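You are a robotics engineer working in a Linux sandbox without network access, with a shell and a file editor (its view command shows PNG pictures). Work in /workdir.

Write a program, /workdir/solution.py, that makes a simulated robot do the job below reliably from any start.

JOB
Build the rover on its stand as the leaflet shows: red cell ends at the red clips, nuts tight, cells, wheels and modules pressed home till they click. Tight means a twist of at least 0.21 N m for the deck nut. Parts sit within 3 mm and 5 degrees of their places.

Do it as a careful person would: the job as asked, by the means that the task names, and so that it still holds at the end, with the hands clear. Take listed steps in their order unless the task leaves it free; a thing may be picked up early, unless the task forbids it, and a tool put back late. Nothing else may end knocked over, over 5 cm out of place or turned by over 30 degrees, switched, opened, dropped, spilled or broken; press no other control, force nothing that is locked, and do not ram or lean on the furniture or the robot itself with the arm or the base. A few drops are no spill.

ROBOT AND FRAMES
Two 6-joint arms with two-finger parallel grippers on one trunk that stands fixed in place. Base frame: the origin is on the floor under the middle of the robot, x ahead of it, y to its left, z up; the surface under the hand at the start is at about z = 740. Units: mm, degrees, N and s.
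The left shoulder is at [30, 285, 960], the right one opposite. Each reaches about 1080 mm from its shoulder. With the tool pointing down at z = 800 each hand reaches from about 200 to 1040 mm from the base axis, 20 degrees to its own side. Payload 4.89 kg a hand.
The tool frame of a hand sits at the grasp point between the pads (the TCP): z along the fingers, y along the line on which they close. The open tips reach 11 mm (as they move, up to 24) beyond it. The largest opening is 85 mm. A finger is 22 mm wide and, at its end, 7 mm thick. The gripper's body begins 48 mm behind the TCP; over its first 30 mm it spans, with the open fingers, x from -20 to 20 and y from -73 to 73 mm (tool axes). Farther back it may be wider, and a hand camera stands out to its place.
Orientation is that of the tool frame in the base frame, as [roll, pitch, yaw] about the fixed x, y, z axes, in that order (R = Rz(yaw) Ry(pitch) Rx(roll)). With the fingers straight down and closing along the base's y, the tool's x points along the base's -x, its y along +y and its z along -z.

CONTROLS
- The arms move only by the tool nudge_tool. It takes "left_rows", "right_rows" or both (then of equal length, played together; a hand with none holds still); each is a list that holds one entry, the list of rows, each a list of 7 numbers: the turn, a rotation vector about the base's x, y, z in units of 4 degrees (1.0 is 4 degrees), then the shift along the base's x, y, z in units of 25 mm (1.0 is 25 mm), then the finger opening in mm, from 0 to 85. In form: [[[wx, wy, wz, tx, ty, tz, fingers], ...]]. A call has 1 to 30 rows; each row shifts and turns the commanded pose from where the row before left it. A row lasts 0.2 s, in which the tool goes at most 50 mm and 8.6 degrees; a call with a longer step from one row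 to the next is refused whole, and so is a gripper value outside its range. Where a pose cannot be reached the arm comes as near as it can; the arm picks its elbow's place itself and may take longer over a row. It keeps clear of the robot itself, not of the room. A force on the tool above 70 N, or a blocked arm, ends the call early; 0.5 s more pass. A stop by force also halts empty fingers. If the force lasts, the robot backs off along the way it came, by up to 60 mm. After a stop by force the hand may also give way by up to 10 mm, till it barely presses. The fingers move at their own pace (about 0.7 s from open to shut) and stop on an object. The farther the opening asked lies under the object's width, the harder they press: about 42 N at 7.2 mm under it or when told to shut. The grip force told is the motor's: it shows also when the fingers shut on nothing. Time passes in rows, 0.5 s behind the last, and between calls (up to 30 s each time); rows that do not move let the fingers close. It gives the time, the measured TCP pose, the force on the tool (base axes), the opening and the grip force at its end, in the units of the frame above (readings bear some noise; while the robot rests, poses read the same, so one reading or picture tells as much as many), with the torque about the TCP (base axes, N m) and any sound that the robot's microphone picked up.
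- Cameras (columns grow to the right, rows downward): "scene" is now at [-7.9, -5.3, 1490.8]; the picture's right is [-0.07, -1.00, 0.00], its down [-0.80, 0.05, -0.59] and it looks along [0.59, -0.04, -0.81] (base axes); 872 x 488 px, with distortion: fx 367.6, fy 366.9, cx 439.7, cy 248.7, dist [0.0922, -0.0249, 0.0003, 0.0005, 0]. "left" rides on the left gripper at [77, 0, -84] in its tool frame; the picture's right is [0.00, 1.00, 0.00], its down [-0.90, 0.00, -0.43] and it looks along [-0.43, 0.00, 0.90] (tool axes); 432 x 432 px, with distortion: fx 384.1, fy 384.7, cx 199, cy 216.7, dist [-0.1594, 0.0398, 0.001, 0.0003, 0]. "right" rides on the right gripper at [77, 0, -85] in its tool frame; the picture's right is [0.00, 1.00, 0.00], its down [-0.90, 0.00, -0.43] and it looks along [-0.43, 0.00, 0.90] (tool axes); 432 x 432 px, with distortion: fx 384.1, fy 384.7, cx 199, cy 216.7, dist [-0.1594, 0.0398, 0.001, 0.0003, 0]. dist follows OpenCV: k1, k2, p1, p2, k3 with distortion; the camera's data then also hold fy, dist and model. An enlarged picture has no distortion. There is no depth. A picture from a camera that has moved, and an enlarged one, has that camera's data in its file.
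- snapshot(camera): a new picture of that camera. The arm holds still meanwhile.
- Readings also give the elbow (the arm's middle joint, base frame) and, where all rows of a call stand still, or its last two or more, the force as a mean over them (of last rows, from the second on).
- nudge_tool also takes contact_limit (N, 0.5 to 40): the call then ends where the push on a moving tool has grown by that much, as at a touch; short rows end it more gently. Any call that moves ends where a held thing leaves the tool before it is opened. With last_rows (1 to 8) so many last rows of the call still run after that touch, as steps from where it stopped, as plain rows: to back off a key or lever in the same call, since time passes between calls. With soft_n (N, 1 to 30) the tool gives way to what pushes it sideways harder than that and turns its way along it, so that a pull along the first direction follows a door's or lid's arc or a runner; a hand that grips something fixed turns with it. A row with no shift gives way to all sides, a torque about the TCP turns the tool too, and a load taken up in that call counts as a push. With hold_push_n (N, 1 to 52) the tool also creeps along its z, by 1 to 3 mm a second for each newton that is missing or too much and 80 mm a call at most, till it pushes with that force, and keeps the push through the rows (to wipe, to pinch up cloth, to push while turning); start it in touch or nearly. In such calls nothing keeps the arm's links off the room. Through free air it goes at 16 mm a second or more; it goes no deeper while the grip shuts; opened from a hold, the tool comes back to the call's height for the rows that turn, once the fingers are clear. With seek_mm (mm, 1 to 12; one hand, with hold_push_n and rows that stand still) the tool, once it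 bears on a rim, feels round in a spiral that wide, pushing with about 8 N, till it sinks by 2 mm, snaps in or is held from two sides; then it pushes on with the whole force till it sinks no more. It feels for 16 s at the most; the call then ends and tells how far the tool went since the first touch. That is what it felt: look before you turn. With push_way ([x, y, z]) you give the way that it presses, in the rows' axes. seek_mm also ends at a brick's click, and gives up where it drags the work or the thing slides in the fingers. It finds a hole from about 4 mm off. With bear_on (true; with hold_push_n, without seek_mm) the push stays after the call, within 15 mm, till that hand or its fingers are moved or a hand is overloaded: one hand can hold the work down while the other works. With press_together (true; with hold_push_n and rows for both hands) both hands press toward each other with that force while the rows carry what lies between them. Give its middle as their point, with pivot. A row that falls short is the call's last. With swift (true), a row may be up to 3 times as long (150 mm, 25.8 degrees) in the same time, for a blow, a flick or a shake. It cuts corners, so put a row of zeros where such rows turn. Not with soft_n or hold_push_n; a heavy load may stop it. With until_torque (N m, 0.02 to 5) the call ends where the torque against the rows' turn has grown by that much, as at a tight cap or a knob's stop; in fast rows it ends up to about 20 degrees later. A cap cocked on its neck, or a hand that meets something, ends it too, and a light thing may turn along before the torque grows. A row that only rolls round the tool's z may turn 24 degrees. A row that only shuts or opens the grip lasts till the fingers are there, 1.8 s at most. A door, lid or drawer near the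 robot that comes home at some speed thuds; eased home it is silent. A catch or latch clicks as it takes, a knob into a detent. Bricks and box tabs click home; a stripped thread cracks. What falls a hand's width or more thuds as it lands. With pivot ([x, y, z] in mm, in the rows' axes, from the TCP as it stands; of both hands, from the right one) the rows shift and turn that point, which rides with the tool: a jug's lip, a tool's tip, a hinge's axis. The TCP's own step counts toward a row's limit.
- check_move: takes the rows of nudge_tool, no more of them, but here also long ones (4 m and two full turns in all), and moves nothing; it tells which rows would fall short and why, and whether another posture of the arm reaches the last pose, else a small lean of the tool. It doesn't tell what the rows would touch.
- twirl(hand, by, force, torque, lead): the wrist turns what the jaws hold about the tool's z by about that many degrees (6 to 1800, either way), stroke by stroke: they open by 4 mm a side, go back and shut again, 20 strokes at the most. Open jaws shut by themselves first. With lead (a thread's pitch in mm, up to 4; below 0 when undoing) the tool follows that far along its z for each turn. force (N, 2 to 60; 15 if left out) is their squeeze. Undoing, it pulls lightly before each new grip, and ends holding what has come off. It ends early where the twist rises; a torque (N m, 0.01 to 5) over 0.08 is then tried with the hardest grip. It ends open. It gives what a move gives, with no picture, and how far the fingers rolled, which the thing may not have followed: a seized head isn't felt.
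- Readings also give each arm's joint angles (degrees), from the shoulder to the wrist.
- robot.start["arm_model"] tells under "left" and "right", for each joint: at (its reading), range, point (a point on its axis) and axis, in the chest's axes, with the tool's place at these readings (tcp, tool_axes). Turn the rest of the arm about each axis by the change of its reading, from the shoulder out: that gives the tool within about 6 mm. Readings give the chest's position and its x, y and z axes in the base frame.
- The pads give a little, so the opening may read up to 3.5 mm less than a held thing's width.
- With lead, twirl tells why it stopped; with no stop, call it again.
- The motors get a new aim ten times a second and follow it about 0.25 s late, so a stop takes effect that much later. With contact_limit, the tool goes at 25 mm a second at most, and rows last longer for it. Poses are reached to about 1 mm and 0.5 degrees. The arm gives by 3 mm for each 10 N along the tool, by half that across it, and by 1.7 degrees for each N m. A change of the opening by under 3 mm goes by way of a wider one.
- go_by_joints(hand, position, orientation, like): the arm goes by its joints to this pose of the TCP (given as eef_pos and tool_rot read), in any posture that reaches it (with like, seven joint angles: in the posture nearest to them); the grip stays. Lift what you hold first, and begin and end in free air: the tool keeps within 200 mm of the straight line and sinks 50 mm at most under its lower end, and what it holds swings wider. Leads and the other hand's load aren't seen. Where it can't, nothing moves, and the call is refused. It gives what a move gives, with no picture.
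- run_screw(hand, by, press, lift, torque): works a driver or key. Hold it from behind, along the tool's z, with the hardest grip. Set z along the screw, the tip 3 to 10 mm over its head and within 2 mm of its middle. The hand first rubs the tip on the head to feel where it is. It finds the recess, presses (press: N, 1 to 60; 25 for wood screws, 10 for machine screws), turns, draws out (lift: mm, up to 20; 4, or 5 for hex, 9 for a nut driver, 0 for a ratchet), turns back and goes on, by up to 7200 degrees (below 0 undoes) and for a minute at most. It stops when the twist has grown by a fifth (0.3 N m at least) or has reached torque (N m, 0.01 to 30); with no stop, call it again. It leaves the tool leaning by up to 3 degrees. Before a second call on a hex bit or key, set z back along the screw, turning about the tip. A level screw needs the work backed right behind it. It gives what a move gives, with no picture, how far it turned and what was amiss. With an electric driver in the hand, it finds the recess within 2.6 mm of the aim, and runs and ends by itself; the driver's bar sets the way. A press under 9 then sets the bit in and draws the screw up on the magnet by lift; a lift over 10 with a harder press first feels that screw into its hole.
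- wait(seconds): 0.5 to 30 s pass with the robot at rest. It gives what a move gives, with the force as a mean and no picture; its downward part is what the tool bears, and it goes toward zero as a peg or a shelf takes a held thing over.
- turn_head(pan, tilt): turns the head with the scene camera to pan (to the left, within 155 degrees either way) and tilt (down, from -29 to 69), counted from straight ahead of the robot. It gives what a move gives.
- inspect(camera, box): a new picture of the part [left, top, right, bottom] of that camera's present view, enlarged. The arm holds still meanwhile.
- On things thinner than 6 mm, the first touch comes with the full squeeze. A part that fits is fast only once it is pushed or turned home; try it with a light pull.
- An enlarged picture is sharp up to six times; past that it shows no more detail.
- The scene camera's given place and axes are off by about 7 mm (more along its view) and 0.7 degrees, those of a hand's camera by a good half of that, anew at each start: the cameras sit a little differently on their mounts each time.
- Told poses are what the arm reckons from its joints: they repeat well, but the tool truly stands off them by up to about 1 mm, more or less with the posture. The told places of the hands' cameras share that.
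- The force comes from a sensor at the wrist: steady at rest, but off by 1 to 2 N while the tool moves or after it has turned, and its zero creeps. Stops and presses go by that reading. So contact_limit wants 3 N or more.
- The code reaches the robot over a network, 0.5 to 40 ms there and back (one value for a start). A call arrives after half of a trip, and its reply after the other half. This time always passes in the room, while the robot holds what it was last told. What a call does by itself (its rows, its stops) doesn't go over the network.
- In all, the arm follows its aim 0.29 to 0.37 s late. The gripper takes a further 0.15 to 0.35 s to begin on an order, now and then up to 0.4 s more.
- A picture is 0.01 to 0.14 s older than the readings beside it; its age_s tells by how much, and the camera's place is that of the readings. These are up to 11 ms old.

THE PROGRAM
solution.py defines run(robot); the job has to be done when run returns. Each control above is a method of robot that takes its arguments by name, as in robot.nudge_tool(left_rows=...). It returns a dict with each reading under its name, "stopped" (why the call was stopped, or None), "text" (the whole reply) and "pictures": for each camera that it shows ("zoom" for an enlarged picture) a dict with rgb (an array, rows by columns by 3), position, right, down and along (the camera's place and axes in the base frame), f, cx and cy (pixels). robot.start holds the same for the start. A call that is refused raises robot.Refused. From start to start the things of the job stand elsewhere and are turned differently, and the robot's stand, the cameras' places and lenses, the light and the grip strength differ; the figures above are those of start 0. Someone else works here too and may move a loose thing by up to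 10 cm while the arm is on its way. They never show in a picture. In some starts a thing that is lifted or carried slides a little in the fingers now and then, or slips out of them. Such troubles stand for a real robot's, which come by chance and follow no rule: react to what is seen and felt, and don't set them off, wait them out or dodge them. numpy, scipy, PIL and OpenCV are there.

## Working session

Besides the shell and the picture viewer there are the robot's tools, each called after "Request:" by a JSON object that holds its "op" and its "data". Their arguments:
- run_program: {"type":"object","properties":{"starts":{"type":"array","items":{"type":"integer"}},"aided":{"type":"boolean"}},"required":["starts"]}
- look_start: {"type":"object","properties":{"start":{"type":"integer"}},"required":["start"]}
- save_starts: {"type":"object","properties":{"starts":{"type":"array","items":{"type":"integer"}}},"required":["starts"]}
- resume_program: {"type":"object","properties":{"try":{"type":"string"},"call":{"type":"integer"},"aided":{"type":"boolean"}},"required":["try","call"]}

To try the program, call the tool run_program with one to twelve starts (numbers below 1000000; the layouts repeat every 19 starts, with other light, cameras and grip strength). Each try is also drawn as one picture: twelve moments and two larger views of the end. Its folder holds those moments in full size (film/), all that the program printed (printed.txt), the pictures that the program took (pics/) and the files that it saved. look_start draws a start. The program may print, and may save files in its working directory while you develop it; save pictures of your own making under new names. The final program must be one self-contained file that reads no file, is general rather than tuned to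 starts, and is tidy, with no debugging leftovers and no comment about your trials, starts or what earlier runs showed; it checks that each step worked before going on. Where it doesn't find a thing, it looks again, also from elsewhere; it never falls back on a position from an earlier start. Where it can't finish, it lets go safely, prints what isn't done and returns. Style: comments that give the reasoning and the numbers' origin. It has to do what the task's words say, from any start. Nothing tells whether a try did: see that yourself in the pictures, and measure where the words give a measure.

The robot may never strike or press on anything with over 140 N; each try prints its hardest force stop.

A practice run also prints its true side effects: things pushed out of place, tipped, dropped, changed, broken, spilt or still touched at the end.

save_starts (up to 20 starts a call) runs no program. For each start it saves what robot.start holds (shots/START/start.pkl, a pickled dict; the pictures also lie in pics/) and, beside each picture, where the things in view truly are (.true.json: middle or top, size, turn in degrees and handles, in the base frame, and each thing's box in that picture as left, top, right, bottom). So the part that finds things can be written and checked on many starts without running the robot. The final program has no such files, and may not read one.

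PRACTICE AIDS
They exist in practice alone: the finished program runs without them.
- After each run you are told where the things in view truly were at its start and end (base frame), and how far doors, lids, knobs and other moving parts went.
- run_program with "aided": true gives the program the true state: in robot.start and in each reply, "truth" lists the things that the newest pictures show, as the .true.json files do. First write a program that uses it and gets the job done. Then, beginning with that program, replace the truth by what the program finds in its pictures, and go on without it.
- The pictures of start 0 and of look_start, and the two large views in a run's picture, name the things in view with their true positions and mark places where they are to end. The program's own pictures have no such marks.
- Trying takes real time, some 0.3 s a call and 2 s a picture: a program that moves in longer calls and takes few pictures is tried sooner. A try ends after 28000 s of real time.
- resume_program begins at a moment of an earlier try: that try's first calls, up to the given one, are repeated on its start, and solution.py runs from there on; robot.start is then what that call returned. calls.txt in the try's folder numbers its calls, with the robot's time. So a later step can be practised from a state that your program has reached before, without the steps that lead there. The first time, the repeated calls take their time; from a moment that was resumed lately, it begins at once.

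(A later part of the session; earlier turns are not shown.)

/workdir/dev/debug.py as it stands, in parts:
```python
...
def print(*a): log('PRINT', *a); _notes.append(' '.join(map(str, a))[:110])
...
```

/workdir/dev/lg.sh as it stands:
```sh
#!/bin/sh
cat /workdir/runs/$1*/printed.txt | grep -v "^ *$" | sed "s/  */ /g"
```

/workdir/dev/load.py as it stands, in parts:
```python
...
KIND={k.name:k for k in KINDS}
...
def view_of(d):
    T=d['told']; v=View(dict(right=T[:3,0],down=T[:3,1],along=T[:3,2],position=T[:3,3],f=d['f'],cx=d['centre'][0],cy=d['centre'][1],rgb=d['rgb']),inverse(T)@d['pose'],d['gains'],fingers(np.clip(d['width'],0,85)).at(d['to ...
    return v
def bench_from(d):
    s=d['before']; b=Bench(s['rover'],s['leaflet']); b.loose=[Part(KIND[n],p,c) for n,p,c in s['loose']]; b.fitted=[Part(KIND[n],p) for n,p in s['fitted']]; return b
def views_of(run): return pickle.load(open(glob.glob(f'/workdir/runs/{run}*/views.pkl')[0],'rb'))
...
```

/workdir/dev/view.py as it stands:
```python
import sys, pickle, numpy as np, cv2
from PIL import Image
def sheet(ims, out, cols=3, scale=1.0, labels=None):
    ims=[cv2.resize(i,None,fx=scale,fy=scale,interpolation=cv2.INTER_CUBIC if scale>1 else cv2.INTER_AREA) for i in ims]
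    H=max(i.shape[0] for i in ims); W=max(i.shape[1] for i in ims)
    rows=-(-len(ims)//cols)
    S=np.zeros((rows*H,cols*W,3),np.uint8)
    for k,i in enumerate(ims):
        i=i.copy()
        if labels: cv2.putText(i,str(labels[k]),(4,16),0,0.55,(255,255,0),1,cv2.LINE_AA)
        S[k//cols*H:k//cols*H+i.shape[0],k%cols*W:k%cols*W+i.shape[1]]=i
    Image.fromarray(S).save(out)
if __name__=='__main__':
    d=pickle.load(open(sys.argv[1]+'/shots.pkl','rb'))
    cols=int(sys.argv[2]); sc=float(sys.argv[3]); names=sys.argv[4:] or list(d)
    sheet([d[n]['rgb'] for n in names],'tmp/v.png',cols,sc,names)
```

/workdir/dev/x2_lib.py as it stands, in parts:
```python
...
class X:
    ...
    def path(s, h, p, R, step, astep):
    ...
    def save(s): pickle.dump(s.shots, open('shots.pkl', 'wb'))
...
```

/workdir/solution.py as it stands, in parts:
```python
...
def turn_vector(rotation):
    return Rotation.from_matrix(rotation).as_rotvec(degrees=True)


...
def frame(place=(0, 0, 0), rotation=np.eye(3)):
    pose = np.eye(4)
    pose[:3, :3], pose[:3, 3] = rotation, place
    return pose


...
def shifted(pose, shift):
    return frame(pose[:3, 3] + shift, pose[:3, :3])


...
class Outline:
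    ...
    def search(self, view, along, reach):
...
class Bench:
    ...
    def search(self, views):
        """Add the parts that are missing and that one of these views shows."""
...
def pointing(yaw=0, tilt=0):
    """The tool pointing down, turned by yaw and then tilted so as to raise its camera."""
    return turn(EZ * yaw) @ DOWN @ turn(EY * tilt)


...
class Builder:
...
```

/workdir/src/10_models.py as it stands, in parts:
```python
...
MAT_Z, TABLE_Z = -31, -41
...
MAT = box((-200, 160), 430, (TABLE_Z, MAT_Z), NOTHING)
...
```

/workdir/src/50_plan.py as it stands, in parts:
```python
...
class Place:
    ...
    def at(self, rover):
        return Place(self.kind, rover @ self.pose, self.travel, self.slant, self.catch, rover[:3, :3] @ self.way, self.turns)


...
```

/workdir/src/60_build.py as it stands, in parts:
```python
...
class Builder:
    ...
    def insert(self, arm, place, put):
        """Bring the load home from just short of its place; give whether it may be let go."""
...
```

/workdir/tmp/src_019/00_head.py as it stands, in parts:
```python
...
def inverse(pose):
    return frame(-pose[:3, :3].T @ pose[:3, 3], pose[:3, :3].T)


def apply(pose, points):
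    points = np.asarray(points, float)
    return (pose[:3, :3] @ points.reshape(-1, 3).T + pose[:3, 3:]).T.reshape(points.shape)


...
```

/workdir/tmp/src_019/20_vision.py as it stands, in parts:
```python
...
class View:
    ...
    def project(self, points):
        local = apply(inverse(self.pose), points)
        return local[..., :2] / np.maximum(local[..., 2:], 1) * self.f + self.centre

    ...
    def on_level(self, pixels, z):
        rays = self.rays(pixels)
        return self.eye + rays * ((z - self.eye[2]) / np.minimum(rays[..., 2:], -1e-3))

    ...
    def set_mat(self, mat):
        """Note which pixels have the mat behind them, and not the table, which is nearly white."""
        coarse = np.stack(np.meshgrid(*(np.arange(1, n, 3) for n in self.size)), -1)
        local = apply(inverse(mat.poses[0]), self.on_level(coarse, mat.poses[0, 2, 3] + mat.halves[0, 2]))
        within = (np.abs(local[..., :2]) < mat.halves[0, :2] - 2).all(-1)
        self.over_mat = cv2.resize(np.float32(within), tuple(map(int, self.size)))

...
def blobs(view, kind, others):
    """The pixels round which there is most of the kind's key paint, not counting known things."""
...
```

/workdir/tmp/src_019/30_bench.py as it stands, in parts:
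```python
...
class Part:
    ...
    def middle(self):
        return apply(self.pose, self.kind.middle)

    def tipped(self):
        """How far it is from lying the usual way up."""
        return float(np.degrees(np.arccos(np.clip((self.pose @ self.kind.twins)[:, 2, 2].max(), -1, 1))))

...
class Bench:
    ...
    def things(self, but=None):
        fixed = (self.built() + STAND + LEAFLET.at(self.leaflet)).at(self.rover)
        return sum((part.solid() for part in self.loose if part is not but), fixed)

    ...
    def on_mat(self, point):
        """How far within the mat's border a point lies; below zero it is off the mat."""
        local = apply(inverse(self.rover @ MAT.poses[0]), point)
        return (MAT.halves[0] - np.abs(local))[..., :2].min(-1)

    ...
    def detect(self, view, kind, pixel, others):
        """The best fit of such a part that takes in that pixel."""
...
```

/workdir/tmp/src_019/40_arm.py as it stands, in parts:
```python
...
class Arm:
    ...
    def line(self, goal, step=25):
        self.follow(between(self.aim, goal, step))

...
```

```bash
cd /workdir; cat > tmp/t_tr.py <<'E'
import sys; sys.path.insert(0,'dev')
from load import *
run=sys.argv[1]; V=views_of(run)
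for k in map(int,sys.argv[2].split(',')):
    d=V[k]; R=d['before']['rover']
    print(k,d['tag'],[ (t['name'], apply(inverse(R), np.array(t.get('middle',t.get('top')))).round(0).tolist(), t.get('turn')) for t in (d['truth'] or []) if any(w in t['name'] for w in sys.argv[3].split(','))])
E
python3 - <<'E'
import sys; sys.path.insert(0,'/workdir/dev')
from load import *
V=views_of('025_start5'); print(V[76]['truth'][:2] if V[76]['truth'] else None, len(V))
E
tail -c 1500 runs/025_start5/printed.txt; ls runs/025_start5 runs/025_start5/film
```

```text
[{'name': 'gear motor', 'centre': [419.0, -59.0, 791.0], 'size': [20.0, 20.0, 57.0], 'yaw': 90.0, 'tilt': 90, 'foot_top_z': [781.0, 801.0]}, {'name': 'gear motor', 'centre': [552.0, -141.0, 791.0], 'size': [20.0, 20.0, 57.0], 'yaw': 92.0, 'tilt': 90, 'foot_top_z': [781.0, 801.0]}] 114
                                                                                                                                                                                                                                                                                                                                                                                                                                                                                                                                                                                                                                                                                                                                                                                                                                                                                                                                                                                                                                                                                                                                                                                                                                                                                                 
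wheel fitted at 1314 s
controller: STAGED DROP at [ 0. -0. 49.] 
controller fitted at 1387 s
beacon: STAGED DROP at [  30. -194.   73.] 
beacon fitted at 1503 s
sonar: STAGED DROP at [ 72. 297.  92.] tipped
sonar fitted at 1599 s
The rover is built.
runs/025_start5:
calls.txt
film
film.png
pics
printed.txt
solution.py
views.pkl

runs/025_start5/film:
00_0s.png
01_41s.png
02_98s.png
03_172s.png
04_249s.png
05_390s.png
06_546s.png
07_787s.png
08_921s.png
09_1140s.png
10_1336s.png
11_1607s.png
```

```bash
cd /workdir; python3 - <<'E'
import sys; sys.path.insert(0,'/workdir/dev')
from load import *
from PIL import Image
def im(run,k,w=640):
    V=views_of(run); d=V[k]; x=d['rgb']; return cv2.resize(x,(w,int(w*x.shape[0]/x.shape[1])),interpolation=cv2.INTER_AREA)
V=views_of('025_start5')
for k in (75,76):
    d=V[k]; R=d['before']['rover']; print(k,d['tag'],[(t['name'],apply(inverse(R),np.array(t.get('centre',t.get('top')))).round().tolist(),t.get('tilt')) for t in d['truth'] if 'wheel' in t['name']])
print(R[:3,3])
ims=[im('025_start5',74,430),im('025_start5',75,640),im('025_start5',76,640),im('025_start5',79,430),im('025_start36',105,430),im('025_start35',62,430)]
H=max(i.shape[0] for i in ims); pad=lambda i: np.pad(i,((0,H-i.shape[0]),(0,0),(0,0)))
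r1=np.hstack([pad(i) for i in ims[1:3]]); r2=np.hstack([pad(i) for i in (ims[0],ims[4],ims[5])])[:430]
W=max(r1.shape[1],r2.shape[1]); Image.fromarray(np.vstack([np.pad(r,((0,0),(0,W-r.shape[1]),(0,0))) for r in (r1,r2)])).save('tmp/v.png')
E
sh dev/lg.sh 025_start6 | awk '/wheel: STAGED/ && !f {f=1} f' | grep -v "MISSING \['wheel" | cut -c1-230 | head -30
```

```text
75 scene [('rover wheel', [67.0, 65.0, 11.0], 90), ('rover wheel', [67.0, -64.0, 11.0], 90), ('rover wheel', [-65.0, 65.0, 10.0], 90), ('rover wheel', [-370.0, -100.0, -708.0], 90)]
76 scene [('rover wheel', [67.0, 65.0, 11.0], 90), ('rover wheel', [67.0, -64.0, 11.0], 90), ('rover wheel', [-65.0, 65.0, 10.0], 90), ('rover wheel', [-370.0, -100.0, -708.0], 90)]
[ 484.31 -100.36  780.39]
[889 1771s c453] PRINT wheel: STAGED DROP at [ -72. -122. 64.] 
[907 1799s c462] v68 search 4.7s wheel 0.29[-342 379 -14]T MISSING []
[907 1800s c462] plan wheel 0.3s cost 7.7 left w56 o72 lean 33/30 yaw 142/91 mid [ 0. -0. 14.] slide [0. 0. 0.]
[921 1812s c466] v69 measure wheel False 0.29 at [-341.9 379.3 -14.3] moved [0. 0. 0.] tipped 89.42
[921 1812s c466] PRINT wheel: the wheel is not where it was
[928 1818s c471] nudge F [2.4 1.4 0.5] w 85.3 None :: left hand out of reach, approached as far as the arm can: row 3 (row 3: the arm would meet the robot's body; short by 3.0 mm and 1.0 degrees)
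[929 1819s c472] nudge cont=8 F [-0.3 -0.3 0. ] w 85.3 None :: left hand out of reach, approached as far as the arm can: row 1 (row 1: the arm would meet the robot's body; short by 10.0 mm and 2.0 degrees)
[929 1819s c472] PRINT wheel: the left arm fell short of its aim
[932 1822s c475] nudge F [-0.2 -0.3 0. ] w 85.3 None :: left hand out of reach, approached as far as the arm can: row 1 (row 1: the arm would meet the robot's body; short by 30.0 mm and 6.0 degrees)
[932 1823s c476] nudge cont=8 F [0.1 0. 0. ] w 85.3 None :: left hand out of reach, approached as far as the arm can: row 1 (row 1: the arm would meet the robot's body; short by 10.0 mm and 2.0 degrees)
[932 1823s c476] PRINT wheel: the left arm fell short of its aim
[935 1825s c479] nudge F [ 0.3 0.2 -0.2] w 85.3 None :: left hand out of reach, approached as far as the arm can: row 1 (row 1: the arm would meet the robot's body; short by 30.0 mm and 6.0 degrees)
[936 1826s c480] nudge cont=8 F [-0.1 0. -0.1] w 85.3 None :: left hand out of reach, approached as far as the arm can: row 1 (row 1: the arm would meet the robot's body; short by 10.0 mm and 2.0 degrees)
[936 1826s c480] PRINT wheel: the left arm fell short of its aim
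[939 1829s c483] nudge F [ 0. 0. -0.1] w 85.3 None :: left hand out of reach, approached as far as the arm can: row 1 (row 1: the arm would meet the robot's body; short by 30.0 mm and 6.0 degrees)
[940 1830s c484] nudge cont=8 F [ 0.1 0.2 -0.1] w 85.3 None :: left hand out of reach, approached as far as the arm can: row 1 (row 1: the arm would meet the robot's body; short by 10.0 mm and 2.0 degrees)
[940 1830s c484] PRINT wheel: the left arm fell short of its aim
[943 1832s c487] nudge F [-0.1 -0.1 0.1] w 85.3 None :: left hand out of reach, approached as far as the arm can: row 1 (row 1: the arm would meet the robot's body; short by 30.0 mm and 6.0 degrees)
[944 1833s c488] nudge cont=8 F [0. 0. 0.] w 85.3 None :: left hand out of reach, approached as far as the arm can: row 1 (row 1: the arm would meet the robot's body; short by 10.0 mm and 2.0 degrees)
[944 1833s c488] PRINT wheel: the left arm fell short of its aim
[946 1837s c491] nudge F [-0.2 0.1 -0.1] w 85.3 None :: left hand out of reach, approached as far as the arm can: row 1 (row 1: the arm would meet the robot's body; short by 30.0 mm and 6.0 degrees)
[947 1838s c492] nudge cont=8 F [0.2 0. 0. ] w 85.3 None :: left hand out of reach, approached as far as the arm can: row 1 (row 1: the arm would meet the robot's body; short by 10.0 mm and 2.0 degrees)
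[947 1838s c492] PRINT wheel: the left arm fell short of its aim
[947 1838s c492] PRINT FAILED no wheel could be fitted
[949 1840s c494] PRINT wheel fitted at 949 s
[949 1840s c494] ==== controller
[949 1840s c494] plan controller 0.2s cost 4.0 left w44 o60 lean 0/0 yaw 0/1 mid [-0. 0. 18.] slide [0. 0. 0.]
[955 1847s c497] v70 measure controller True 0.47 at [ 83.7 278.8 -20.8] moved [-0.2 -0.5 0.1] tipped 0.26
[955 1848s c497] plan controller 0.1s cost 4.1 left w44 o60 lean 0/0 yaw 0/1 mid [-0. 0. 18.] slide [0. 0. 0.]
[969 1873s c504] v71 sight controller w 43.9 score 0.39 load moved [-0.63 0.19 0. ] turned [-0.3 -0. 0.3] rover [ 0.03 0.62 -0.01]
```

View /workdir/tmp/v.png

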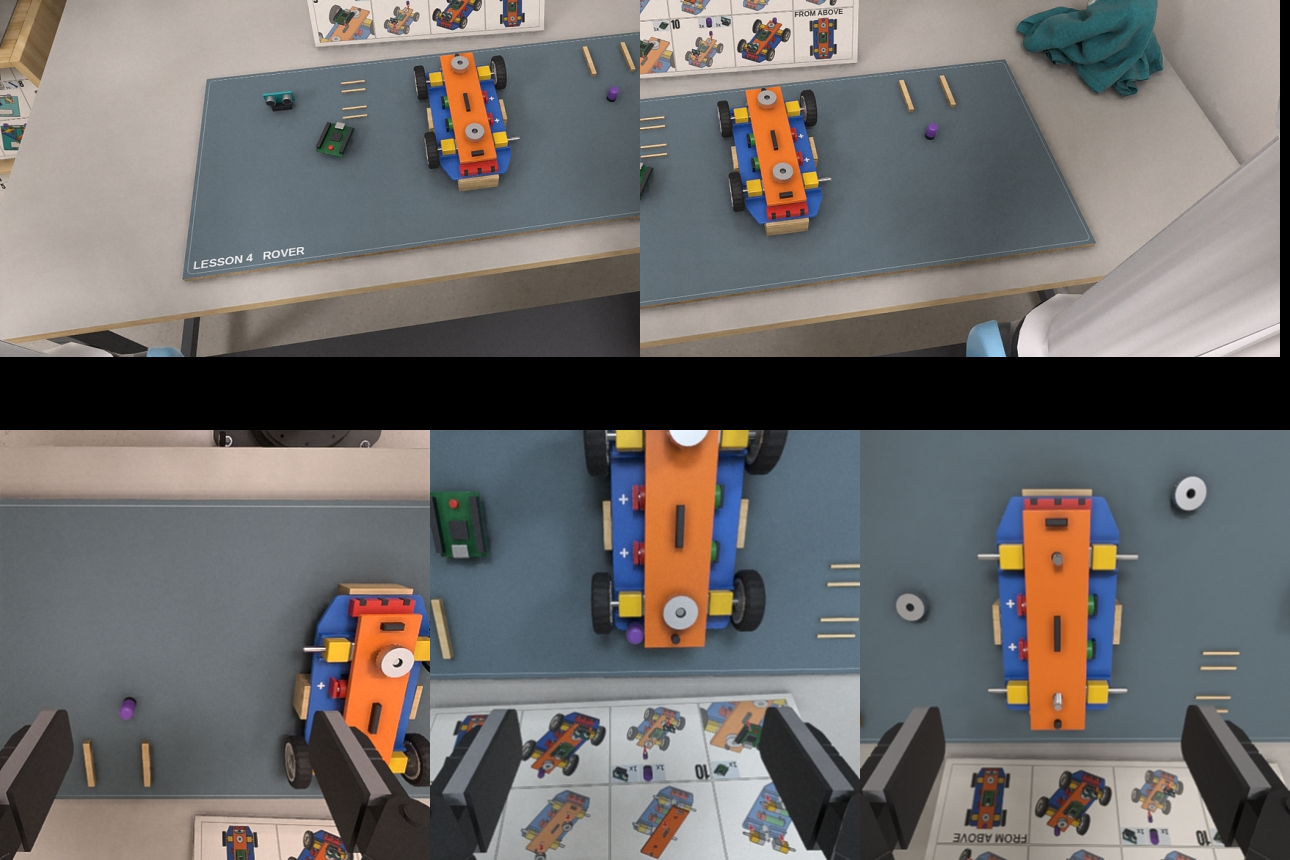

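```bash
cd /workdir; grep -h "STAGED" runs/025_*/printed.txt | grep PRINT | grep -c wheel; echo S26; sh dev/lg.sh 025_start26 | awk '/line sensor: STAGED/ && !f {f=1} f' | grep -v "None$" | cut -c1-250 | head -24; echo S6; sh dev/lg.sh 025_start6 | awk '/sonar: STAGED/ && !f {f=1} f' | grep -v "None$" | cut -c1-170 | head -36;  echo S12; sh dev/lg.sh 025_start12 | awk '/sonar: STAGED/ && !f {f=1} f' | grep -v "None$" | cut -c1-170 | head -24; echo S8; sh dev/lg.sh 025_start8 | awk '/controller: STAGED/ && !f {f=1} f' | grep -v "None$" | cut -c1-170 | head -10; echo S5; sh dev/lg.sh 025_start5 | awk '/controller: STAGED/ && !f {f=1} f' | grep -v "None$" | cut -c1-170 | head -12
```

```text
3
S26
[262 644s c117] PRINT line sensor: STAGED DROP at [ 16. -220. 58.] tipped
[266 650s c120] nudge F [1.2 1.5 0.4] w 13.6 None :: right hand out of reach, approached as far as the arm can: row 4 (row 4: joint 3 at its end (1 is at the shoulder); short by 5.0 mm and 0.0 degrees)
[267 654s c121] nudge cont=8 F [ 0.2 0. -0.1] w 13.6 None :: right hand out of reach, approached as far as the arm can: row 1 (row 1: joint 3 at its end (1 is at the shoulder); short by 6.0 mm and 0.0 degrees)
[267 654s c121] PRINT line sensor: the right arm fell short of its aim
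[270 659s c123] PRINT line sensor: there is no free way for the right arm
[273 665s c125] PRINT line sensor: there is no free way for the right arm
[276 671s c127] PRINT line sensor: there is no free way for the right arm
[280 676s c129] PRINT line sensor: there is no free way for the right arm
[284 682s c131] PRINT line sensor: there is no free way for the right arm
[287 688s c133] PRINT line sensor: there is no free way for the right arm
[287 688s c133] PRINT FAILED no line sensor could be fitted
[290 694s c135] PRINT line sensor fitted at 290 s
[290 694s c135] ==== motor
[290 694s c135] plan motor 0.4s cost 6.4 left w20 o36 lean 1/0 yaw 89/90 mid [-8. 0. 28.] slide [0. 0. 0.]
[290 695s c135] plan controller 1.3s cost 9.0 left w44 o60 lean 14/15 yaw 54/0 mid [ 5. 0. 18.] slide [ 0. 12. 2.]
[290 696s c135] PRINT motor: there is no free way for the right arm
[295 703s c137] plan motor 0.4s cost 6.4 left w20 o36 lean 1/0 yaw 89/90 mid [-8. 0. 28.] slide [0. 0. 0.]
[295 707s c137] plan controller 4.6s cost 10.6 left w44 o60 lean 3/0 yaw -125/0 mid [-6. -0. 18.] slide [ 0. 12. 2.]
[295 708s c137] PRINT motor: there is no free way for the right arm
[303 715s c139] plan motor 0.4s cost 6.4 left w20 o36 lean 1/0 yaw 89/90 mid [-8. 0. 28.] slide [0. 0. 0.]
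[303 725s c139] plan controller 9.4s cost 13.0 left w44 o60 lean 14/15 yaw 54/0 mid [ 5. 0. 18.] slide [ 0. 12. 2.]
[303 725s c139] PRINT motor: there is no free way for the right arm
[315 741s c141] plan motor 0.4s cost 6.4 left w20 o36 lean 1/0 yaw 89/90 mid [-8. 0. 28.] slide [0. 0. 0.]
[315 752s c141] plan controller 11.3s cost 14.6 left w44 o60 lean 3/0 yaw -125/0 mid [-6. -0. 18.] slide [ 0. 12. 2.]
S6
[1104 2087s c571] PRINT sonar: STAGED DROP at [-177. 114. 85.] tipped
[1112 2100s c575] v81 search 2.6s sonar 0.36[-157 64 -24]T MISSING ['wheel']
[1112 2100s c575] plan sonar 0.2s cost 21.2 left w46 o62 lean 30/60 yaw -70/-30 mid [-1. 0. 23.] slide [0. 0. 0.]
[1112 2100s c575] plan sonar 0.2s cost 6.8 left w46 o62 lean 0/0 yaw -70/0 mid [-6. 0. 16.] slide [0. 0. 0.]
[1119 2109s c578] v82 measure sonar True 0.55 at [-157.4 64.4 -24.2] moved [-0.7 0.3 -0.5] tipped 95.69
[1126 2117s c582] v83 measure sonar True 0.55 at [-157.4 64.4 -24.2] moved [0. 0. 0.] tipped 95.69
[1126 2118s c582] v83 search 0.9s MISSING ['wheel']
[1126 2118s c582] PRINT sonar: the sonar cannot be grasped as it lies
[1132 2125s c585] plan sonar 0.2s cost 8.7 left w46 o62 lean 6/0 yaw -69/0 mid [-6. 0. 19.] slide [0. 0. 0.]
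[1137 2132s c589] v84 measure sonar True 0.57 at [-158. 64.3 -24. ] moved [-0.5 -0.1 0.2] tipped 94.37
[1137 2133s c589] v84 search 1.1s MISSING ['wheel']
[1137 2134s c589] plan sonar 0.2s cost 7.8 left w46 o62 lean 4/0 yaw -69/0 mid [-6. 0. 18.] slide [0. 0. 0.]
[1155 2158s c596] nudge cont=4 F [0. 0. 0.3] w 46.0 TOUCH :: 
[1158 2164s c599] v85 measure sonar True 0.5 at [-140.8 -120.5 -24.4] moved [-1.6 0.4 -1.4] tipped 96.39
[1158 2165s c599] plan sonar 0.2s cost 9.4 left w46 o62 lean 6/0 yaw 0/0 mid [-6. 0. 19.] slide [0. 0. 0.]
[1162 2170s c601] v86 measure sonar True 0.52 at [-141.2 -120.4 -24. ] moved [-0.5 0. 0.3] tipped 94.78
[1162 2171s c601] v86 search 0.4s MISSING ['wheel']
[1162 2171s c601] plan sonar 0.2s cost 8.5 left w46 o62 lean 5/0 yaw 0/0 mid [-6. -0. 18.] slide [0. 0. 0.]
[1174 2188s c607] nudge cont=8 F [ 0.5 -0.6 2. ] w 46.0 TOUCH :: 
[1174 2188s c607] PRINT sonar: the left arm was stopped: stopped in row 1 (left hand): the force on the tool changed by as much as was asked; the commanded pose now lies 
[1182 2206s c611] nudge cont=4 F [0.1 0.2 0.7] w 46.0 TOUCH :: 
[1185 2211s c614] v87 measure sonar True 0.52 at [-141. -120.5 -24.1] moved [-0. -0.2 -1.3] tipped 95.14
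[1185 2212s c614] plan sonar 0.2s cost 9.0 right w46 o62 lean 5/0 yaw 0/0 mid [-6. 0. 18.] slide [0. 0. 0.]
[1198 2226s c619] v88 measure sonar True 0.5 at [-140. -120.9 -24.3] moved [ 1. -0.5 -0.3] tipped 93.75
[1198 2226s c619] v88 search 0.3s MISSING ['wheel']
[1198 2227s c619] plan sonar 0.2s cost 8.3 right w46 o62 lean 4/0 yaw 0/0 mid [-6. 0. 18.] slide [0. 0. 0.]
[1210 2246s c625] nudge cont=8 F [ 1.1 -0.5 2.5] w 46.0 TOUCH :: 
[1210 2246s c625] PRINT sonar: the right arm was stopped: stopped in row 1 (right hand): the force on the tool changed by as much as was asked; the commanded pose now lie
[1219 2263s c629] nudge cont=4 F [-0.3 -0.2 -0.1] w 46.0 TOUCH :: 
[1222 2270s c632] v89 measure sonar True 0.47 at [-140.3 -121.7 -24. ] moved [ 0. -0.6 -0.4] tipped 94.85
[1222 2271s c632] plan sonar 0.2s cost 8.8 right w46 o62 lean 5/0 yaw 180/0 mid [ 6. 0. 18.] slide [0. 0. 0.]
[1232 2282s c636] v90 measure sonar True 0.28 at [-140.4 -120.9 -23.5] moved [-0.1 0.8 0.6] tipped 97.96
[1232 2283s c636] v90 search 0.9s MISSING ['wheel']
[1232 2283s c636] plan sonar 0.2s cost 10.0 right w46 o62 lean 8/0 yaw 180/0 mid [ 6. 0. 19.] slide [0. 0. 0.]
[1251 2313s c643] nudge cont=8 F [ 1.3 -0.7 1.3] w 43.9 TOUCH :: 
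[1251 2313s c643] PRINT sonar: the right arm was stopped: stopped in row 3 (right hand): the force on the tool changed by as much as was asked; the commanded pose now lie
S12
[1314 2379s c629] PRINT sonar: STAGED DROP at [ -1. 299. 86.] tipped
[1319 2386s c633] v95 search 0.4s sonar 0.32[ 45 300 -23]T MISSING []
[1319 2386s c633] plan sonar 0.2s cost 20.9 left w46 o62 lean 45/45 yaw 2/0 mid [-1. 0. 25.] slide [0. 0. 0.]
[1319 2386s c633] plan sonar 0.3s cost 7.6 left w46 o62 lean 0/0 yaw 2/0 mid [-6. 0. 16.] slide [0. 0. 0.]
[1324 2394s c636] v96 measure sonar True 0.52 at [ 44.5 300.3 -24.2] moved [-0.1 0.5 -1.2] tipped 94.62
[1330 2401s c640] v97 measure sonar True 0.52 at [ 44.5 300.3 -24.2] moved [0. 0. 0.] tipped 94.62
[1330 2402s c640] PRINT sonar: the sonar cannot be grasped as it lies
[1336 2407s c643] plan sonar 0.2s cost 8.5 left w46 o62 lean 5/0 yaw 3/0 mid [-6. 0. 18.] slide [0. 0. 0.]
[1342 2414s c647] v98 measure sonar True 0.5 at [ 44.6 300.2 -23.9] moved [ 0.1 -0.1 0.3] tipped 93.76
[1342 2415s c647] plan sonar 0.2s cost 8.5 left w46 o62 lean 4/0 yaw 2/0 mid [-6. 0. 18.] slide [0. 0. 0.]
[1359 2438s c655] nudge cont=4 F [ 0.4 -0.3 1.4] w 46.1 TOUCH :: 
[1362 2444s c658] v99 measure sonar True 0.51 at [-60.9 159.4 -24.3] moved [-0.9 -0.5 -0.8] tipped 95.41
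[1362 2445s c658] plan sonar 0.2s cost 8.3 left w46 o62 lean 5/0 yaw 0/0 mid [-6. 0. 18.] slide [0. 0. 0.]
[1368 2452s c662] v100 measure sonar True 0.49 at [-61. 159.5 -24.3] moved [-0.1 0.1 -0. ] tipped 93.67
[1368 2453s c662] plan sonar 0.2s cost 8.3 left w46 o62 lean 4/0 yaw 0/0 mid [-6. 0. 18.] slide [0. 0. 0.]
[1384 2475s c669] nudge cont=4 F [0.1 0.2 0.7] w 46.1 TOUCH :: 
[1388 2480s c672] v101 measure sonar True 0.49 at [-120.9 259.8 -24.1] moved [-0.7 -0.2 -0.7] tipped 95.08
[1388 2481s c672] plan sonar 0.2s cost 7.6 left w46 o62 lean 5/0 yaw 0/0 mid [-6. -0. 18.] slide [0. 0. 0.]
[1393 2487s c676] v102 measure sonar True 0.52 at [-121. 259.5 -24.3] moved [-0.1 -0.3 -0.2] tipped 93.49
[1393 2487s c676] plan sonar 0.3s cost 7.6 left w46 o62 lean 3/0 yaw 0/0 mid [-6. 0. 18.] slide [0. 0. 0.]
[1409 2506s c683] nudge cont=4 F [ 0.2 -0.2 0.4] w 46.1 TOUCH :: 
[1412 2512s c686] v103 measure sonar True 0.52 at [-140.1 139.1 -24.3] moved [-0.3 -0.5 -0.9] tipped 95.72
[1416 2517s c688] v104 measure sonar True 0.56 at [-140.5 139.5 -24.3] moved [-0.4 0.3 -0. ] tipped 96.01
[1416 2517s c688] PRINT sonar: there is no way to grasp the sonar
S8
[1433 2625s c694] PRINT controller: STAGED DROP at [-0. -1. 50.] 
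[1440 2639s c699] v123 search 4.1s MISSING ['controller']
[1450 2656s c703] v125 search 3.3s controller 0.41[ 0 0 37] MISSING []
[1450 2656s c703] plan controller 0.2s cost 4.2 left w44 o60 lean 1/0 yaw 0/0 mid [-0. 0. 18.] slide [ 0. 45. 2.]
[1462 2670s c706] v126 measure controller True 0.52 at [ 0.7 -0.1 36.3] moved [ 0.5 -0. -0.2] tipped 0.15
[1462 2670s c706] plan controller 0.2s cost 4.2 left w44 o60 lean 0/0 yaw 0/0 mid [-0. 0. 18.] slide [ 0. 45. 2.]
[1476 2694s c711] nudge F [ 0.1 -0.2 -0.3] w 44.0 None :: heard: pop
[1479 2702s c714] PRINT controller: the rover is not where it was
[1492 2721s c718] nudge cont=4 F [-0.4 -0.2 0.7] w 44.0 TOUCH :: 
[1496 2729s c721] v128 measure controller True 0.53 at [ -0.2 -159.3 -19.9] moved [0. 0.3 0. ] tipped 0.24
S5
[1335 2448s c669] PRINT controller: STAGED DROP at [ 0. -0. 49.] 
[1336 2450s c670] nudge F [-1. -0.8 0.5] w 44.2 None :: stops so far: 3
[1337 2455s c671] nudge F [-1.1 -0.8 -0.4] w 44.2 None :: stops so far: 3
[1340 2459s c672] nudge F [-1.1 -0.8 -0.2] w 44.2 None :: stops so far: 3
[1344 2464s c673] nudge cont=8 F [0.9 0.4 0. ] w 44.2 None :: stops so far: 3
[1345 2466s c674] nudge cont=4 F [-0.1 0.1 -0.2] w 44.2 TOUCH :: stops so far: 3 | 
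[1346 2468s c675] nudge F [ 0.1 0.2 -0.4] w 51.2 None :: stops so far: 3
[1348 2470s c676] nudge F [ 0.1 -0.6 -1.5] w 51.2 None :: stops so far: 3
[1348 2472s c677] v95 measure controller True 0.51 at [ -2.5 210.3 -20.5] moved [ -0.9 -0.3 -13.2] tipped 0.31
[1348 2472s c677] plan controller 0.2s cost 5.2 right w44 o60 lean 0/0 yaw -22/1 mid [-0. 0. 18.] slide [0. 0. 0.]
[1351 2475s c678] nudge F [ 0. -0.3 -1.1] w 51.2 None :: stops so far: 3
[1354 2479s c679] nudge F [-1. -1.3 -1.1] w 51.2 None :: stops so far: 3
```

```bash
cd /workdir; for k in "line sensor" controller beacon sonar; do echo "== $k"; for r in runs/018_* runs/025_start1 runs/025_start12; do cat $r/printed.txt | sed "s/  */ /g" | grep -B4 "insert $k True" | grep -E "nudge" | sed 's/.*nudge//' | cut -c1-95 | tr '\n' '|'; echo; done; done 2>/dev/null | cut -c1-260; python3 - <<'E'
import sys; sys.path.insert(0,'/workdir/dev')
from load import *
V=views_of('025_start6')
for k in (67,68):
    d=V[k]; R=d['before']['rover']; print(k,d['tag'],[(t['name'],apply(inverse(R),np.array(t.get('centre',t.get('top')))).round().tolist(),t.get('tilt')) for t in d['truth'] if 'wheel' in t['name']])
E
```

```text
== line sensor
 hold=9 off [ 0.2 0.43 -0.64] F [-1.3 -0.1 8.3] w 55.9 None :: heard: snap|
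 cont=4 off [ 0.32 0.05 -0.11] F [-0.6 0. 0.3] w 56.0 TOUCH :: heard: snap | | hold=9 off [ 0.42 -0.05 -0.11] F [-2.4 0.7 7.8] w 56.0 None :: |
 cont=4 off [ 0.13 -0.53 -0.25] F [-0.2 -0.1 0.8] w 56.1 TOUCH :: heard: snap | | hold=9 off [ 0.13 -0.63 -0.25] F [-2.2 1.5 9.8] w 56.1 None :: |
 hold=9 off [-0.08 0.11 -0.49] F [-2. -2. 9.7] w 56.1 None :: heard: snap|
 cont=4 off [-0.02 -0.04 0.06] F [-0.9 -0.1 -0.2] w 56.0 TOUCH :: heard: snap | | hold=9 off [-0.02 0.06 -0.04] F [-3. -1.5 9. ] w 56.0 None :: |
 cont=4 off [ 0.23 0.33 -0.15] F [-0.3 0.6 1.8] w 55.9 None :: heard: snap| hold=9 off [ 0.23 0.23 -0.15] F [-1.8 2.2 9.4] w 55.9 None :: |
== controller
 cont=4 off [-0.18 -0.1 1.25] F [0.6 0.5 0.4] w 44.5 TOUCH :: heard: snap | | hold=9 off [-0.18 -0.3 1.15] F [-2.1 2.1 9.1] w 44.5 None :: |
 cont=4 off [0.17 0.16 8.27] F [0.3 0.1 0.3] w 44.2 TOUCH :: | hold=9 off [ 0.57 -0.14 8.07] F [-0.9 0.6 8.5] w 44.2 None :: | hold=9 seek=4 off [-1.83 -1.14 0.77] F [0.1 0.6 2. ] w 44.2 stopped in row 8 (left hand): it s| hold=9 off [-1.73 -1.24 0.67] F [-1.5
 cont=4 off [-0.71 -0.26 1.41] F [ 0.3 -0.2 1. ] w 44.1 TOUCH :: heard: snap | | hold=9 off [-0.51 -0.36 1.01] F [-0.9 1.1 8.6] w 44.1 None :: |
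 cont=4 off [ 0.5 -0.28 0.69] F [ 0. -0.4 1.2] w 44.1 TOUCH :: heard: snap | | hold=9 off [ 0.8 -0.48 0.39] F [-1.4 0. 8.8] w 44.1 None :: |
 cont=4 off [0.34 0.01 1.13] F [ 0.9 -0.2 2.6] w 44.0 TOUCH :: heard: snap | | hold=9 off [ 0.24 -0.29 -0.77] F [ 0.8 -0.9 7.7] w 44.0 None :: |
 cont=4 off [0.06 0.37 0.22] F [ 0.9 -0.1 1.2] w 43.9 None :: heard: snap| hold=9 off [0.16 0.27 0.12] F [-1.1 1. 8.4] w 43.9 None :: |
== beacon
 cont=4 off [ 0.36 -0.32 -0.67] F [ 1. -0.7 3.3] w 15.6 None :: heard: snap| hold=9 off [ 0.46 -0.32 -1.37] F [ 1.4 -0.5 7.7] w 15.6 None :: |
 hold=9 off [ 0.7 -0.27 -1.52] F [ 2.3 -0.2 8.3] w 16.0 None :: heard: snap|
 hold=9 off [ 0.9 -0.12 -1.59] F [ 0.8 -0.6 10.1] w 16.0 None :: heard: snap|
 cont=4 off [0.66 0.02 7.74] F [-0.1 -0.1 0.7] w 16.0 TOUCH :: | hold=9 off [0.46 0.22 1.04] F [-1.6 -1. 9.1] w 16.0 None :: heard: snap|
 cont=4 off [0.05 0.25 7. ] F [-0.6 -0.5 -0.1] w 16.0 TOUCH :: | hold=9 off [0.15 0.35 0.3 ] F [-2.1 -0.4 8.7] w 16.0 None :: heard: snap|
 cont=4 off [0.29 0.08 0.32] F [0.3 0.1 1.2] w 15.6 TOUCH :: heard: snap | | hold=9 off [ 0.69 0.38 -0.18] F [-1.8 -1.3 8.3] w 15.6 None :: |
== sonar
 cont=4 off [ 0.14 -0.54 6.85] F [0.3 0.3 0.9] w 46.0 TOUCH :: | hold=9 off [0.04 0.06 0.65] F [-3.2 -0.5 9.7] w 46.0 None :: heard: snap|
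 cont=4 off [0. 0.14 7.9 ] F [-0.1 -0.6 1.1] w 46.1 TOUCH :: | hold=9 off [ 0. -0.06 1.2 ] F [-2.5 0.7 7.5] w 46.1 None :: heard: snap|
 cont=4 off [-0.25 -0.15 7.4 ] F [-0.8 -0.1 0.9] w 46.0 TOUCH :: | hold=9 off [-0.05 -0.55 0.9 ] F [-1.2 0.8 7.2] w 46.0 None :: heard: snap|
 cont=4 off [ 0.09 0.05 -0.57] F [ 0. -0.5 1.8] w 46.0 None :: heard: snap| hold=9 off [ 0.09 0.25 -0.67] F [-0.9 -1.5 7.1] w 46.0 None :: |
 cont=4 off [ 0.35 -0.38 -0.23] F [-0.9 -1. 1.3] w 46.1 None :: heard: snap| hold=9 off [ 0.45 -0.48 -0.33] F [-2.5 0.6 8.1] w 46.1 None :: |

67 scene [('rover wheel', [65.0, 67.0, 10.0], 90), ('rover wheel', [66.0, -63.0, 10.0], 90), ('rover wheel', [-66.0, 65.0, 10.0], 90), ('rover wheel', [-61.0, -119.0, -3.0], 90)]
68 scene [('rover wheel', [65.0, 67.0, 10.0], 90), ('rover wheel', [66.0, -63.0, 10.0], 90), ('rover wheel', [-66.0, 65.0, 10.0], 90), ('rover wheel', [-61.0, -119.0, -3.0], 90)]
```

```bash
cd /workdir; export OMP_NUM_THREADS=1; cat > tmp/t_w.py <<'E'
import sys; sys.path.insert(0,'/workdir/dev')
from load import *
from PIL import Image
ims=[]
for run,name,ks in (('025_start6','wheel',(66,67,68)),('025_start36','beacon',(105,106,107,108)),('025_start35','deck',(62,63,64))):
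    V=views_of(run)
    for k in ks:
        d=V[k]; b=bench_from(d); v=view_of(d); kind=KIND[name]; v.set_mat(MAT.at(b.rover)); oth=b.things()
        px=blobs(v,kind,oth); sp=apply(inverse(b.rover),v.on_level(px,b.rover[2,3]+MAT_Z+10)).round() if len(px) else []
        print(run,k,d['tag'],len(px),[s[:2].tolist() for s in sp[:12]])
        for p,s in list(zip(px,sp))[:12]:
            if b.on_mat(v.on_level(p,b.rover[2,3]+MAT_Z))>-60:
                q=b.detect(v,kind,p,oth); print('    ',s[:2],'->',round(q.score,2),apply(inverse(b.rover),q.middle()).round(),round(q.tipped()))
        if name!='deck': ims.append(cv2.resize(v.raw,(int(300*v.raw.shape[1]/v.raw.shape[0]),300),interpolation=cv2.INTER_AREA))
r1=np.hstack(ims[:3]); r2=np.hstack(ims[3:6]); W=max(r1.shape[1],r2.shape[1])
rows=[np.pad(r,((0,0),(0,W-r.shape[1]),(0,0))) for r in (r1,r2)]
ims=[]
for run in ('025_start1','025_start8','025_start12','025_start26','025_start35','018_start93'):
    V=views_of(run); d=V[1]; v=view_of(d); R=V[20]['before']['rover']; im=v.raw.copy(); print(run,R[:3,3].round())
    for x,c in ((-260,(255,0,0)),(-290,(0,255,0)),(-320,(0,0,255))):
        P=v.project(apply(R,[(x,y,TABLE_Z) for y in (-100,600)])).astype(int); cv2.line(im,tuple(P[0].tolist()),tuple(P[1].tolist()),c,2)
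    ims.append(cv2.resize(im,(W//3,int(W//3*im.shape[0]/im.shape[1])),interpolation=cv2.INTER_AREA))
H=max(i.shape[0] for i in ims); ims=[np.pad(i,((0,H-i.shape[0]),(0,0),(0,0))) for i in ims]
rows+=[np.pad(np.hstack(ims[a:a+3]),((0,0),(0,W-W//3*3),(0,0))) for a in (0,3)]
Image.fromarray(np.vstack(rows)).save('tmp/v.png')
E
python3 tmp/t_w.py
```

```text
025_start6 66 peer 11 [[137.0, -205.0], [-58.0, -118.0], [-152.0, 100.0], [94.0, -82.0], [-45.0, -60.0], [41.0, -63.0], [-208.0, -302.0], [-129.0, 0.0], [125.0, -19.0], [82.0, -360.0], [-20.0, 80.0]]
     [ 137. -205.] -> 0.03 [ 165. -227.  -22.] 0
     [ -58. -118.] -> 0.32 [ -60. -120.   -3.] 90
     [-152.  100.] -> 0.05 [-170.  110.  -23.] 0
     [ 94. -82.] -> 0.05 [ 80. -74.  -3.] 90
     [-45. -60.] -> 0.02 [-32. -52.  -3.] 90
     [ 41. -63.] -> 0.04 [ 71. -49. -23.] 0
     [-208. -302.] -> 0.0 [-585.  -98. -781.] 0
     [-129.    0.] -> 0.0 [-114.   -8.   -3.] 90
     [125. -19.] -> 0.0 [-585.  -98. -781.] 0
     [  82. -360.] -> 0.0 [-585.  -98. -781.] 0
     [-20.  80.] -> 0.0 [-585.  -98. -781.] 0
025_start6 67 scene 19 [[-291.0, 493.0], [-365.0, 366.0], [-293.0, 324.0], [-56.0, -117.0], [-359.0, 321.0], [223.0, 781.0], [203.0, 933.0], [49.0, -63.0], [214.0, 851.0], [-105.0, -44.0], [68.0, 257.0], [-176.0, 86.0]]
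     [ -56. -117.] -> 0.31 [ -62. -119.   -3.] 90
     [ 49. -63.] -> 0.07 [ 73. -50. -23.] 0
     [-105.  -44.] -> 0.07 [-89. -26. -23.] 0
     [ 68. 257.] -> 0.03 [ 57. 271.  -4.] 90
     [-176.   86.] -> 0.03 [-176.   91.   -3.] 87
025_start6 68 scene 24 [[-300.0, -542.0], [-295.0, -409.0], [-55.0, -118.0], [364.0, -718.0], [144.0, -506.0], [47.0, -65.0], [62.0, 270.0], [-106.0, -45.0], [-60.0, -60.0], [-311.0, 160.0], [-176.0, 86.0], [196.0, -713.0]]
     [ -55. -118.] -> 0.28 [ -62. -119.   -3.] 90
     [ 47. -65.] -> 0.07 [ 73. -50. -23.] 0
     [ 62. 270.] -> 0.08 [ 61. 277.  -4.] 90
     [-106.  -45.] -> 0.06 [-89. -26. -23.] 0
     [-60. -60.] -> 0.01 [-55. -41.  -3.] 90
     [-176.   86.] -> 0.03 [-172.   93.   -3.] 90
025_start36 105 peer 6 [[105.0, 7.0], [-30.0, 5.0], [14.0, 9.0], [33.0, 4.0], [-9.0, 11.0], [-52.0, 13.0]]
     [105.   7.] -> 0.28 [84.  3. 39.] 2
     [-30.   5.] -> 0.0 [-532.  -53. -770.] 0
     [14.  9.] -> 0.0 [-532.  -53. -770.] 0
     [33.  4.] -> 0.0 [-532.  -53. -770.] 0
     [-9. 11.] -> 0.0 [-532.  -53. -770.] 0
     [-52.  13.] -> 0.05 [-56.   3.  34.] 89
025_start36 106 scene 5 [[140.0, 11.0], [-96.0, 67.0], [13.0, 8.0], [-100.0, 44.0], [66.0, 12.0]]
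     [140.  11.] -> 0.18 [71.  3. 39.] 2
     [-96.  67.] -> 0.0 [-532.  -53. -770.] 0
     [13.  8.] -> 0.0 [-532.  -53. -770.] 0
     [-100.   44.] -> 0.0 [-532.  -53. -770.] 0
     [66. 12.] -> 0.0 [-532.  -53. -770.] 0
025_start36 107 scene 4 [[142.0, 11.0], [-97.0, 66.0], [12.0, 8.0], [65.0, 12.0]]
     [142.  11.] -> 0.16 [73.  3. 39.] 2
     [-97.  66.] -> 0.0 [-532.  -53. -770.] 0
     [12.  8.] -> 0.0 [-532.  -53. -770.] 0
     [65. 12.] -> 0.0 [-532.  -53. -770.] 0
025_start36 108 peer 4 [[-66.0, 41.0], [-93.0, 58.0], [-97.0, 36.0], [28.0, -17.0]]
     [-66.  41.] -> 0.0 [-532.  -53. -770.] 0
     [-93.  58.] -> 0.04 [-104.   72.  -24.] 90
     [-97.  36.] -> 0.01 [-112.   25.  -23.] 90
     [ 28. -17.] -> 0.0 [-64.   2.  34.] 90
025_start35 62 peer 2 [[-54.0, 1.0], [62.0, 0.0]]
     [-54.   1.] -> 0.37 [-1. -0. 19.] 4
     [62.  0.] -> 0.27 [15. -0. 17.] 7
025_start35 63 scene 4 [[108.0, -0.0], [-45.0, -2.0], [-58.0, 748.0], [260.0, 732.0]]
     [108.  -0.] -> 0.1 [31.  1.  6.] 2
     [-45.  -2.] -> 0.28 [12. -1.  9.] 1
025_start35 64 scene 3 [[102.0, -2.0], [-47.0, -1.0], [-263.0, -555.0]]
     [102.  -2.] -> 0.26 [22. -1.  7.] 1
     [-47.  -1.] -> 0.28 [14. -0. 10.] 3
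025_start1 [586. -50. 781.]
025_start8 [585. 101. 781.]
025_start12 [586. -50. 781.]
025_start26 [633.  50. 781.]
025_start35 [635.   0. 781.]
018_start93 [535.  51. 780.]
```

View /workdir/tmp/v.png

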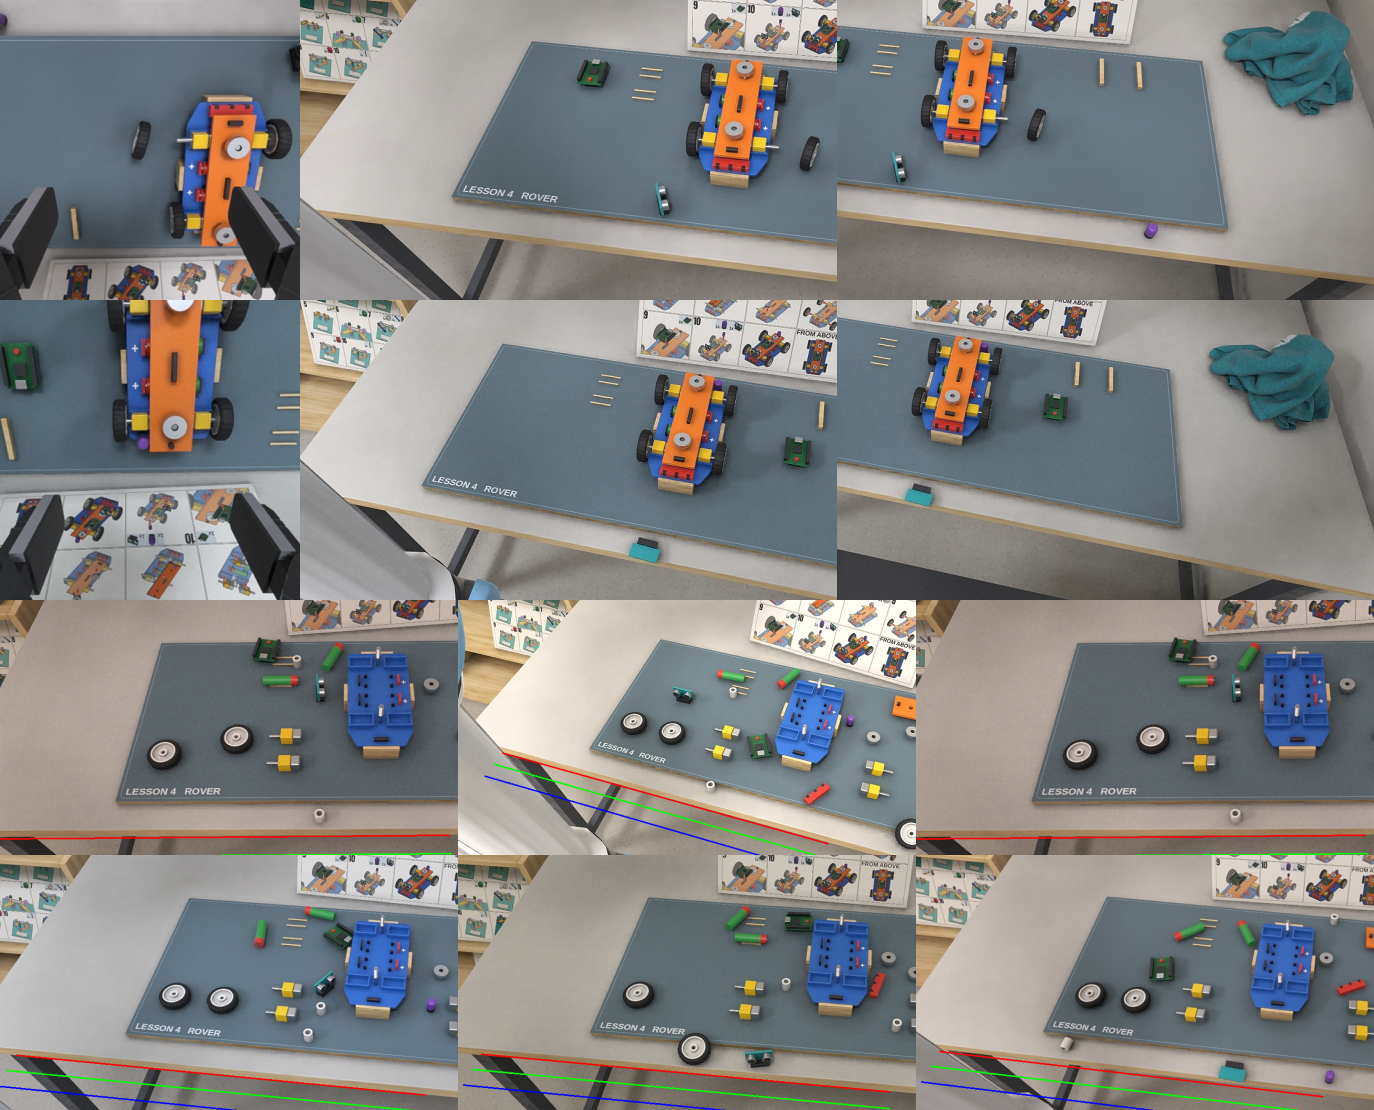

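```bash
cd /workdir
cat src/*.py > solution.py; cat >> solution.py <<'E'

import re
def run(robot):
    b = Builder.__new__(Builder); readings = dict(robot.start)
    import pickle
    for side, sign in (('left', 1),):
        pose = frame(readings[side + '_eef_pos'], Rotation.from_euler('xyz', readings[side + '_tool_rot'], degrees=True).as_matrix())
        for z in (800, 950):
            for yaw, tilt in ((0, 0), (0, 25), (-90, 0), (170, 0)):
                for y in (-100, 0, 130, 260, 400):
                    a = frame((440, y, z), pointing(yaw, tilt))
                    poses = [pose, a] + [shifted(a, (-15 * k, 0, 0)) for k in range(1, 28)]
                    rows = [[*map(float, turn_vector(q[:3, :3] @ p[:3, :3].T) / 4), *map(float, (q[:3, 3] - p[:3, 3]) / 25), 85.0] for p, q in zip(poses, poses[1:])]
                    try: t = robot.check_move(left_rows=[rows])['text']
                    except Exception as e: t = repr(e)
                    m = re.search(r'row (\d+): ([^;]*)', t)
                    print(z, yaw, tilt, y, (440 - 15 * (int(m[1]) - 1), m[2][:40]) if m else t[:200])
E
head -3 runs/025_start5/calls.txt
```

```text
1 3.1 s nudge_tool
2 5.4 s nudge_tool
3 5.4 s snapshot
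```

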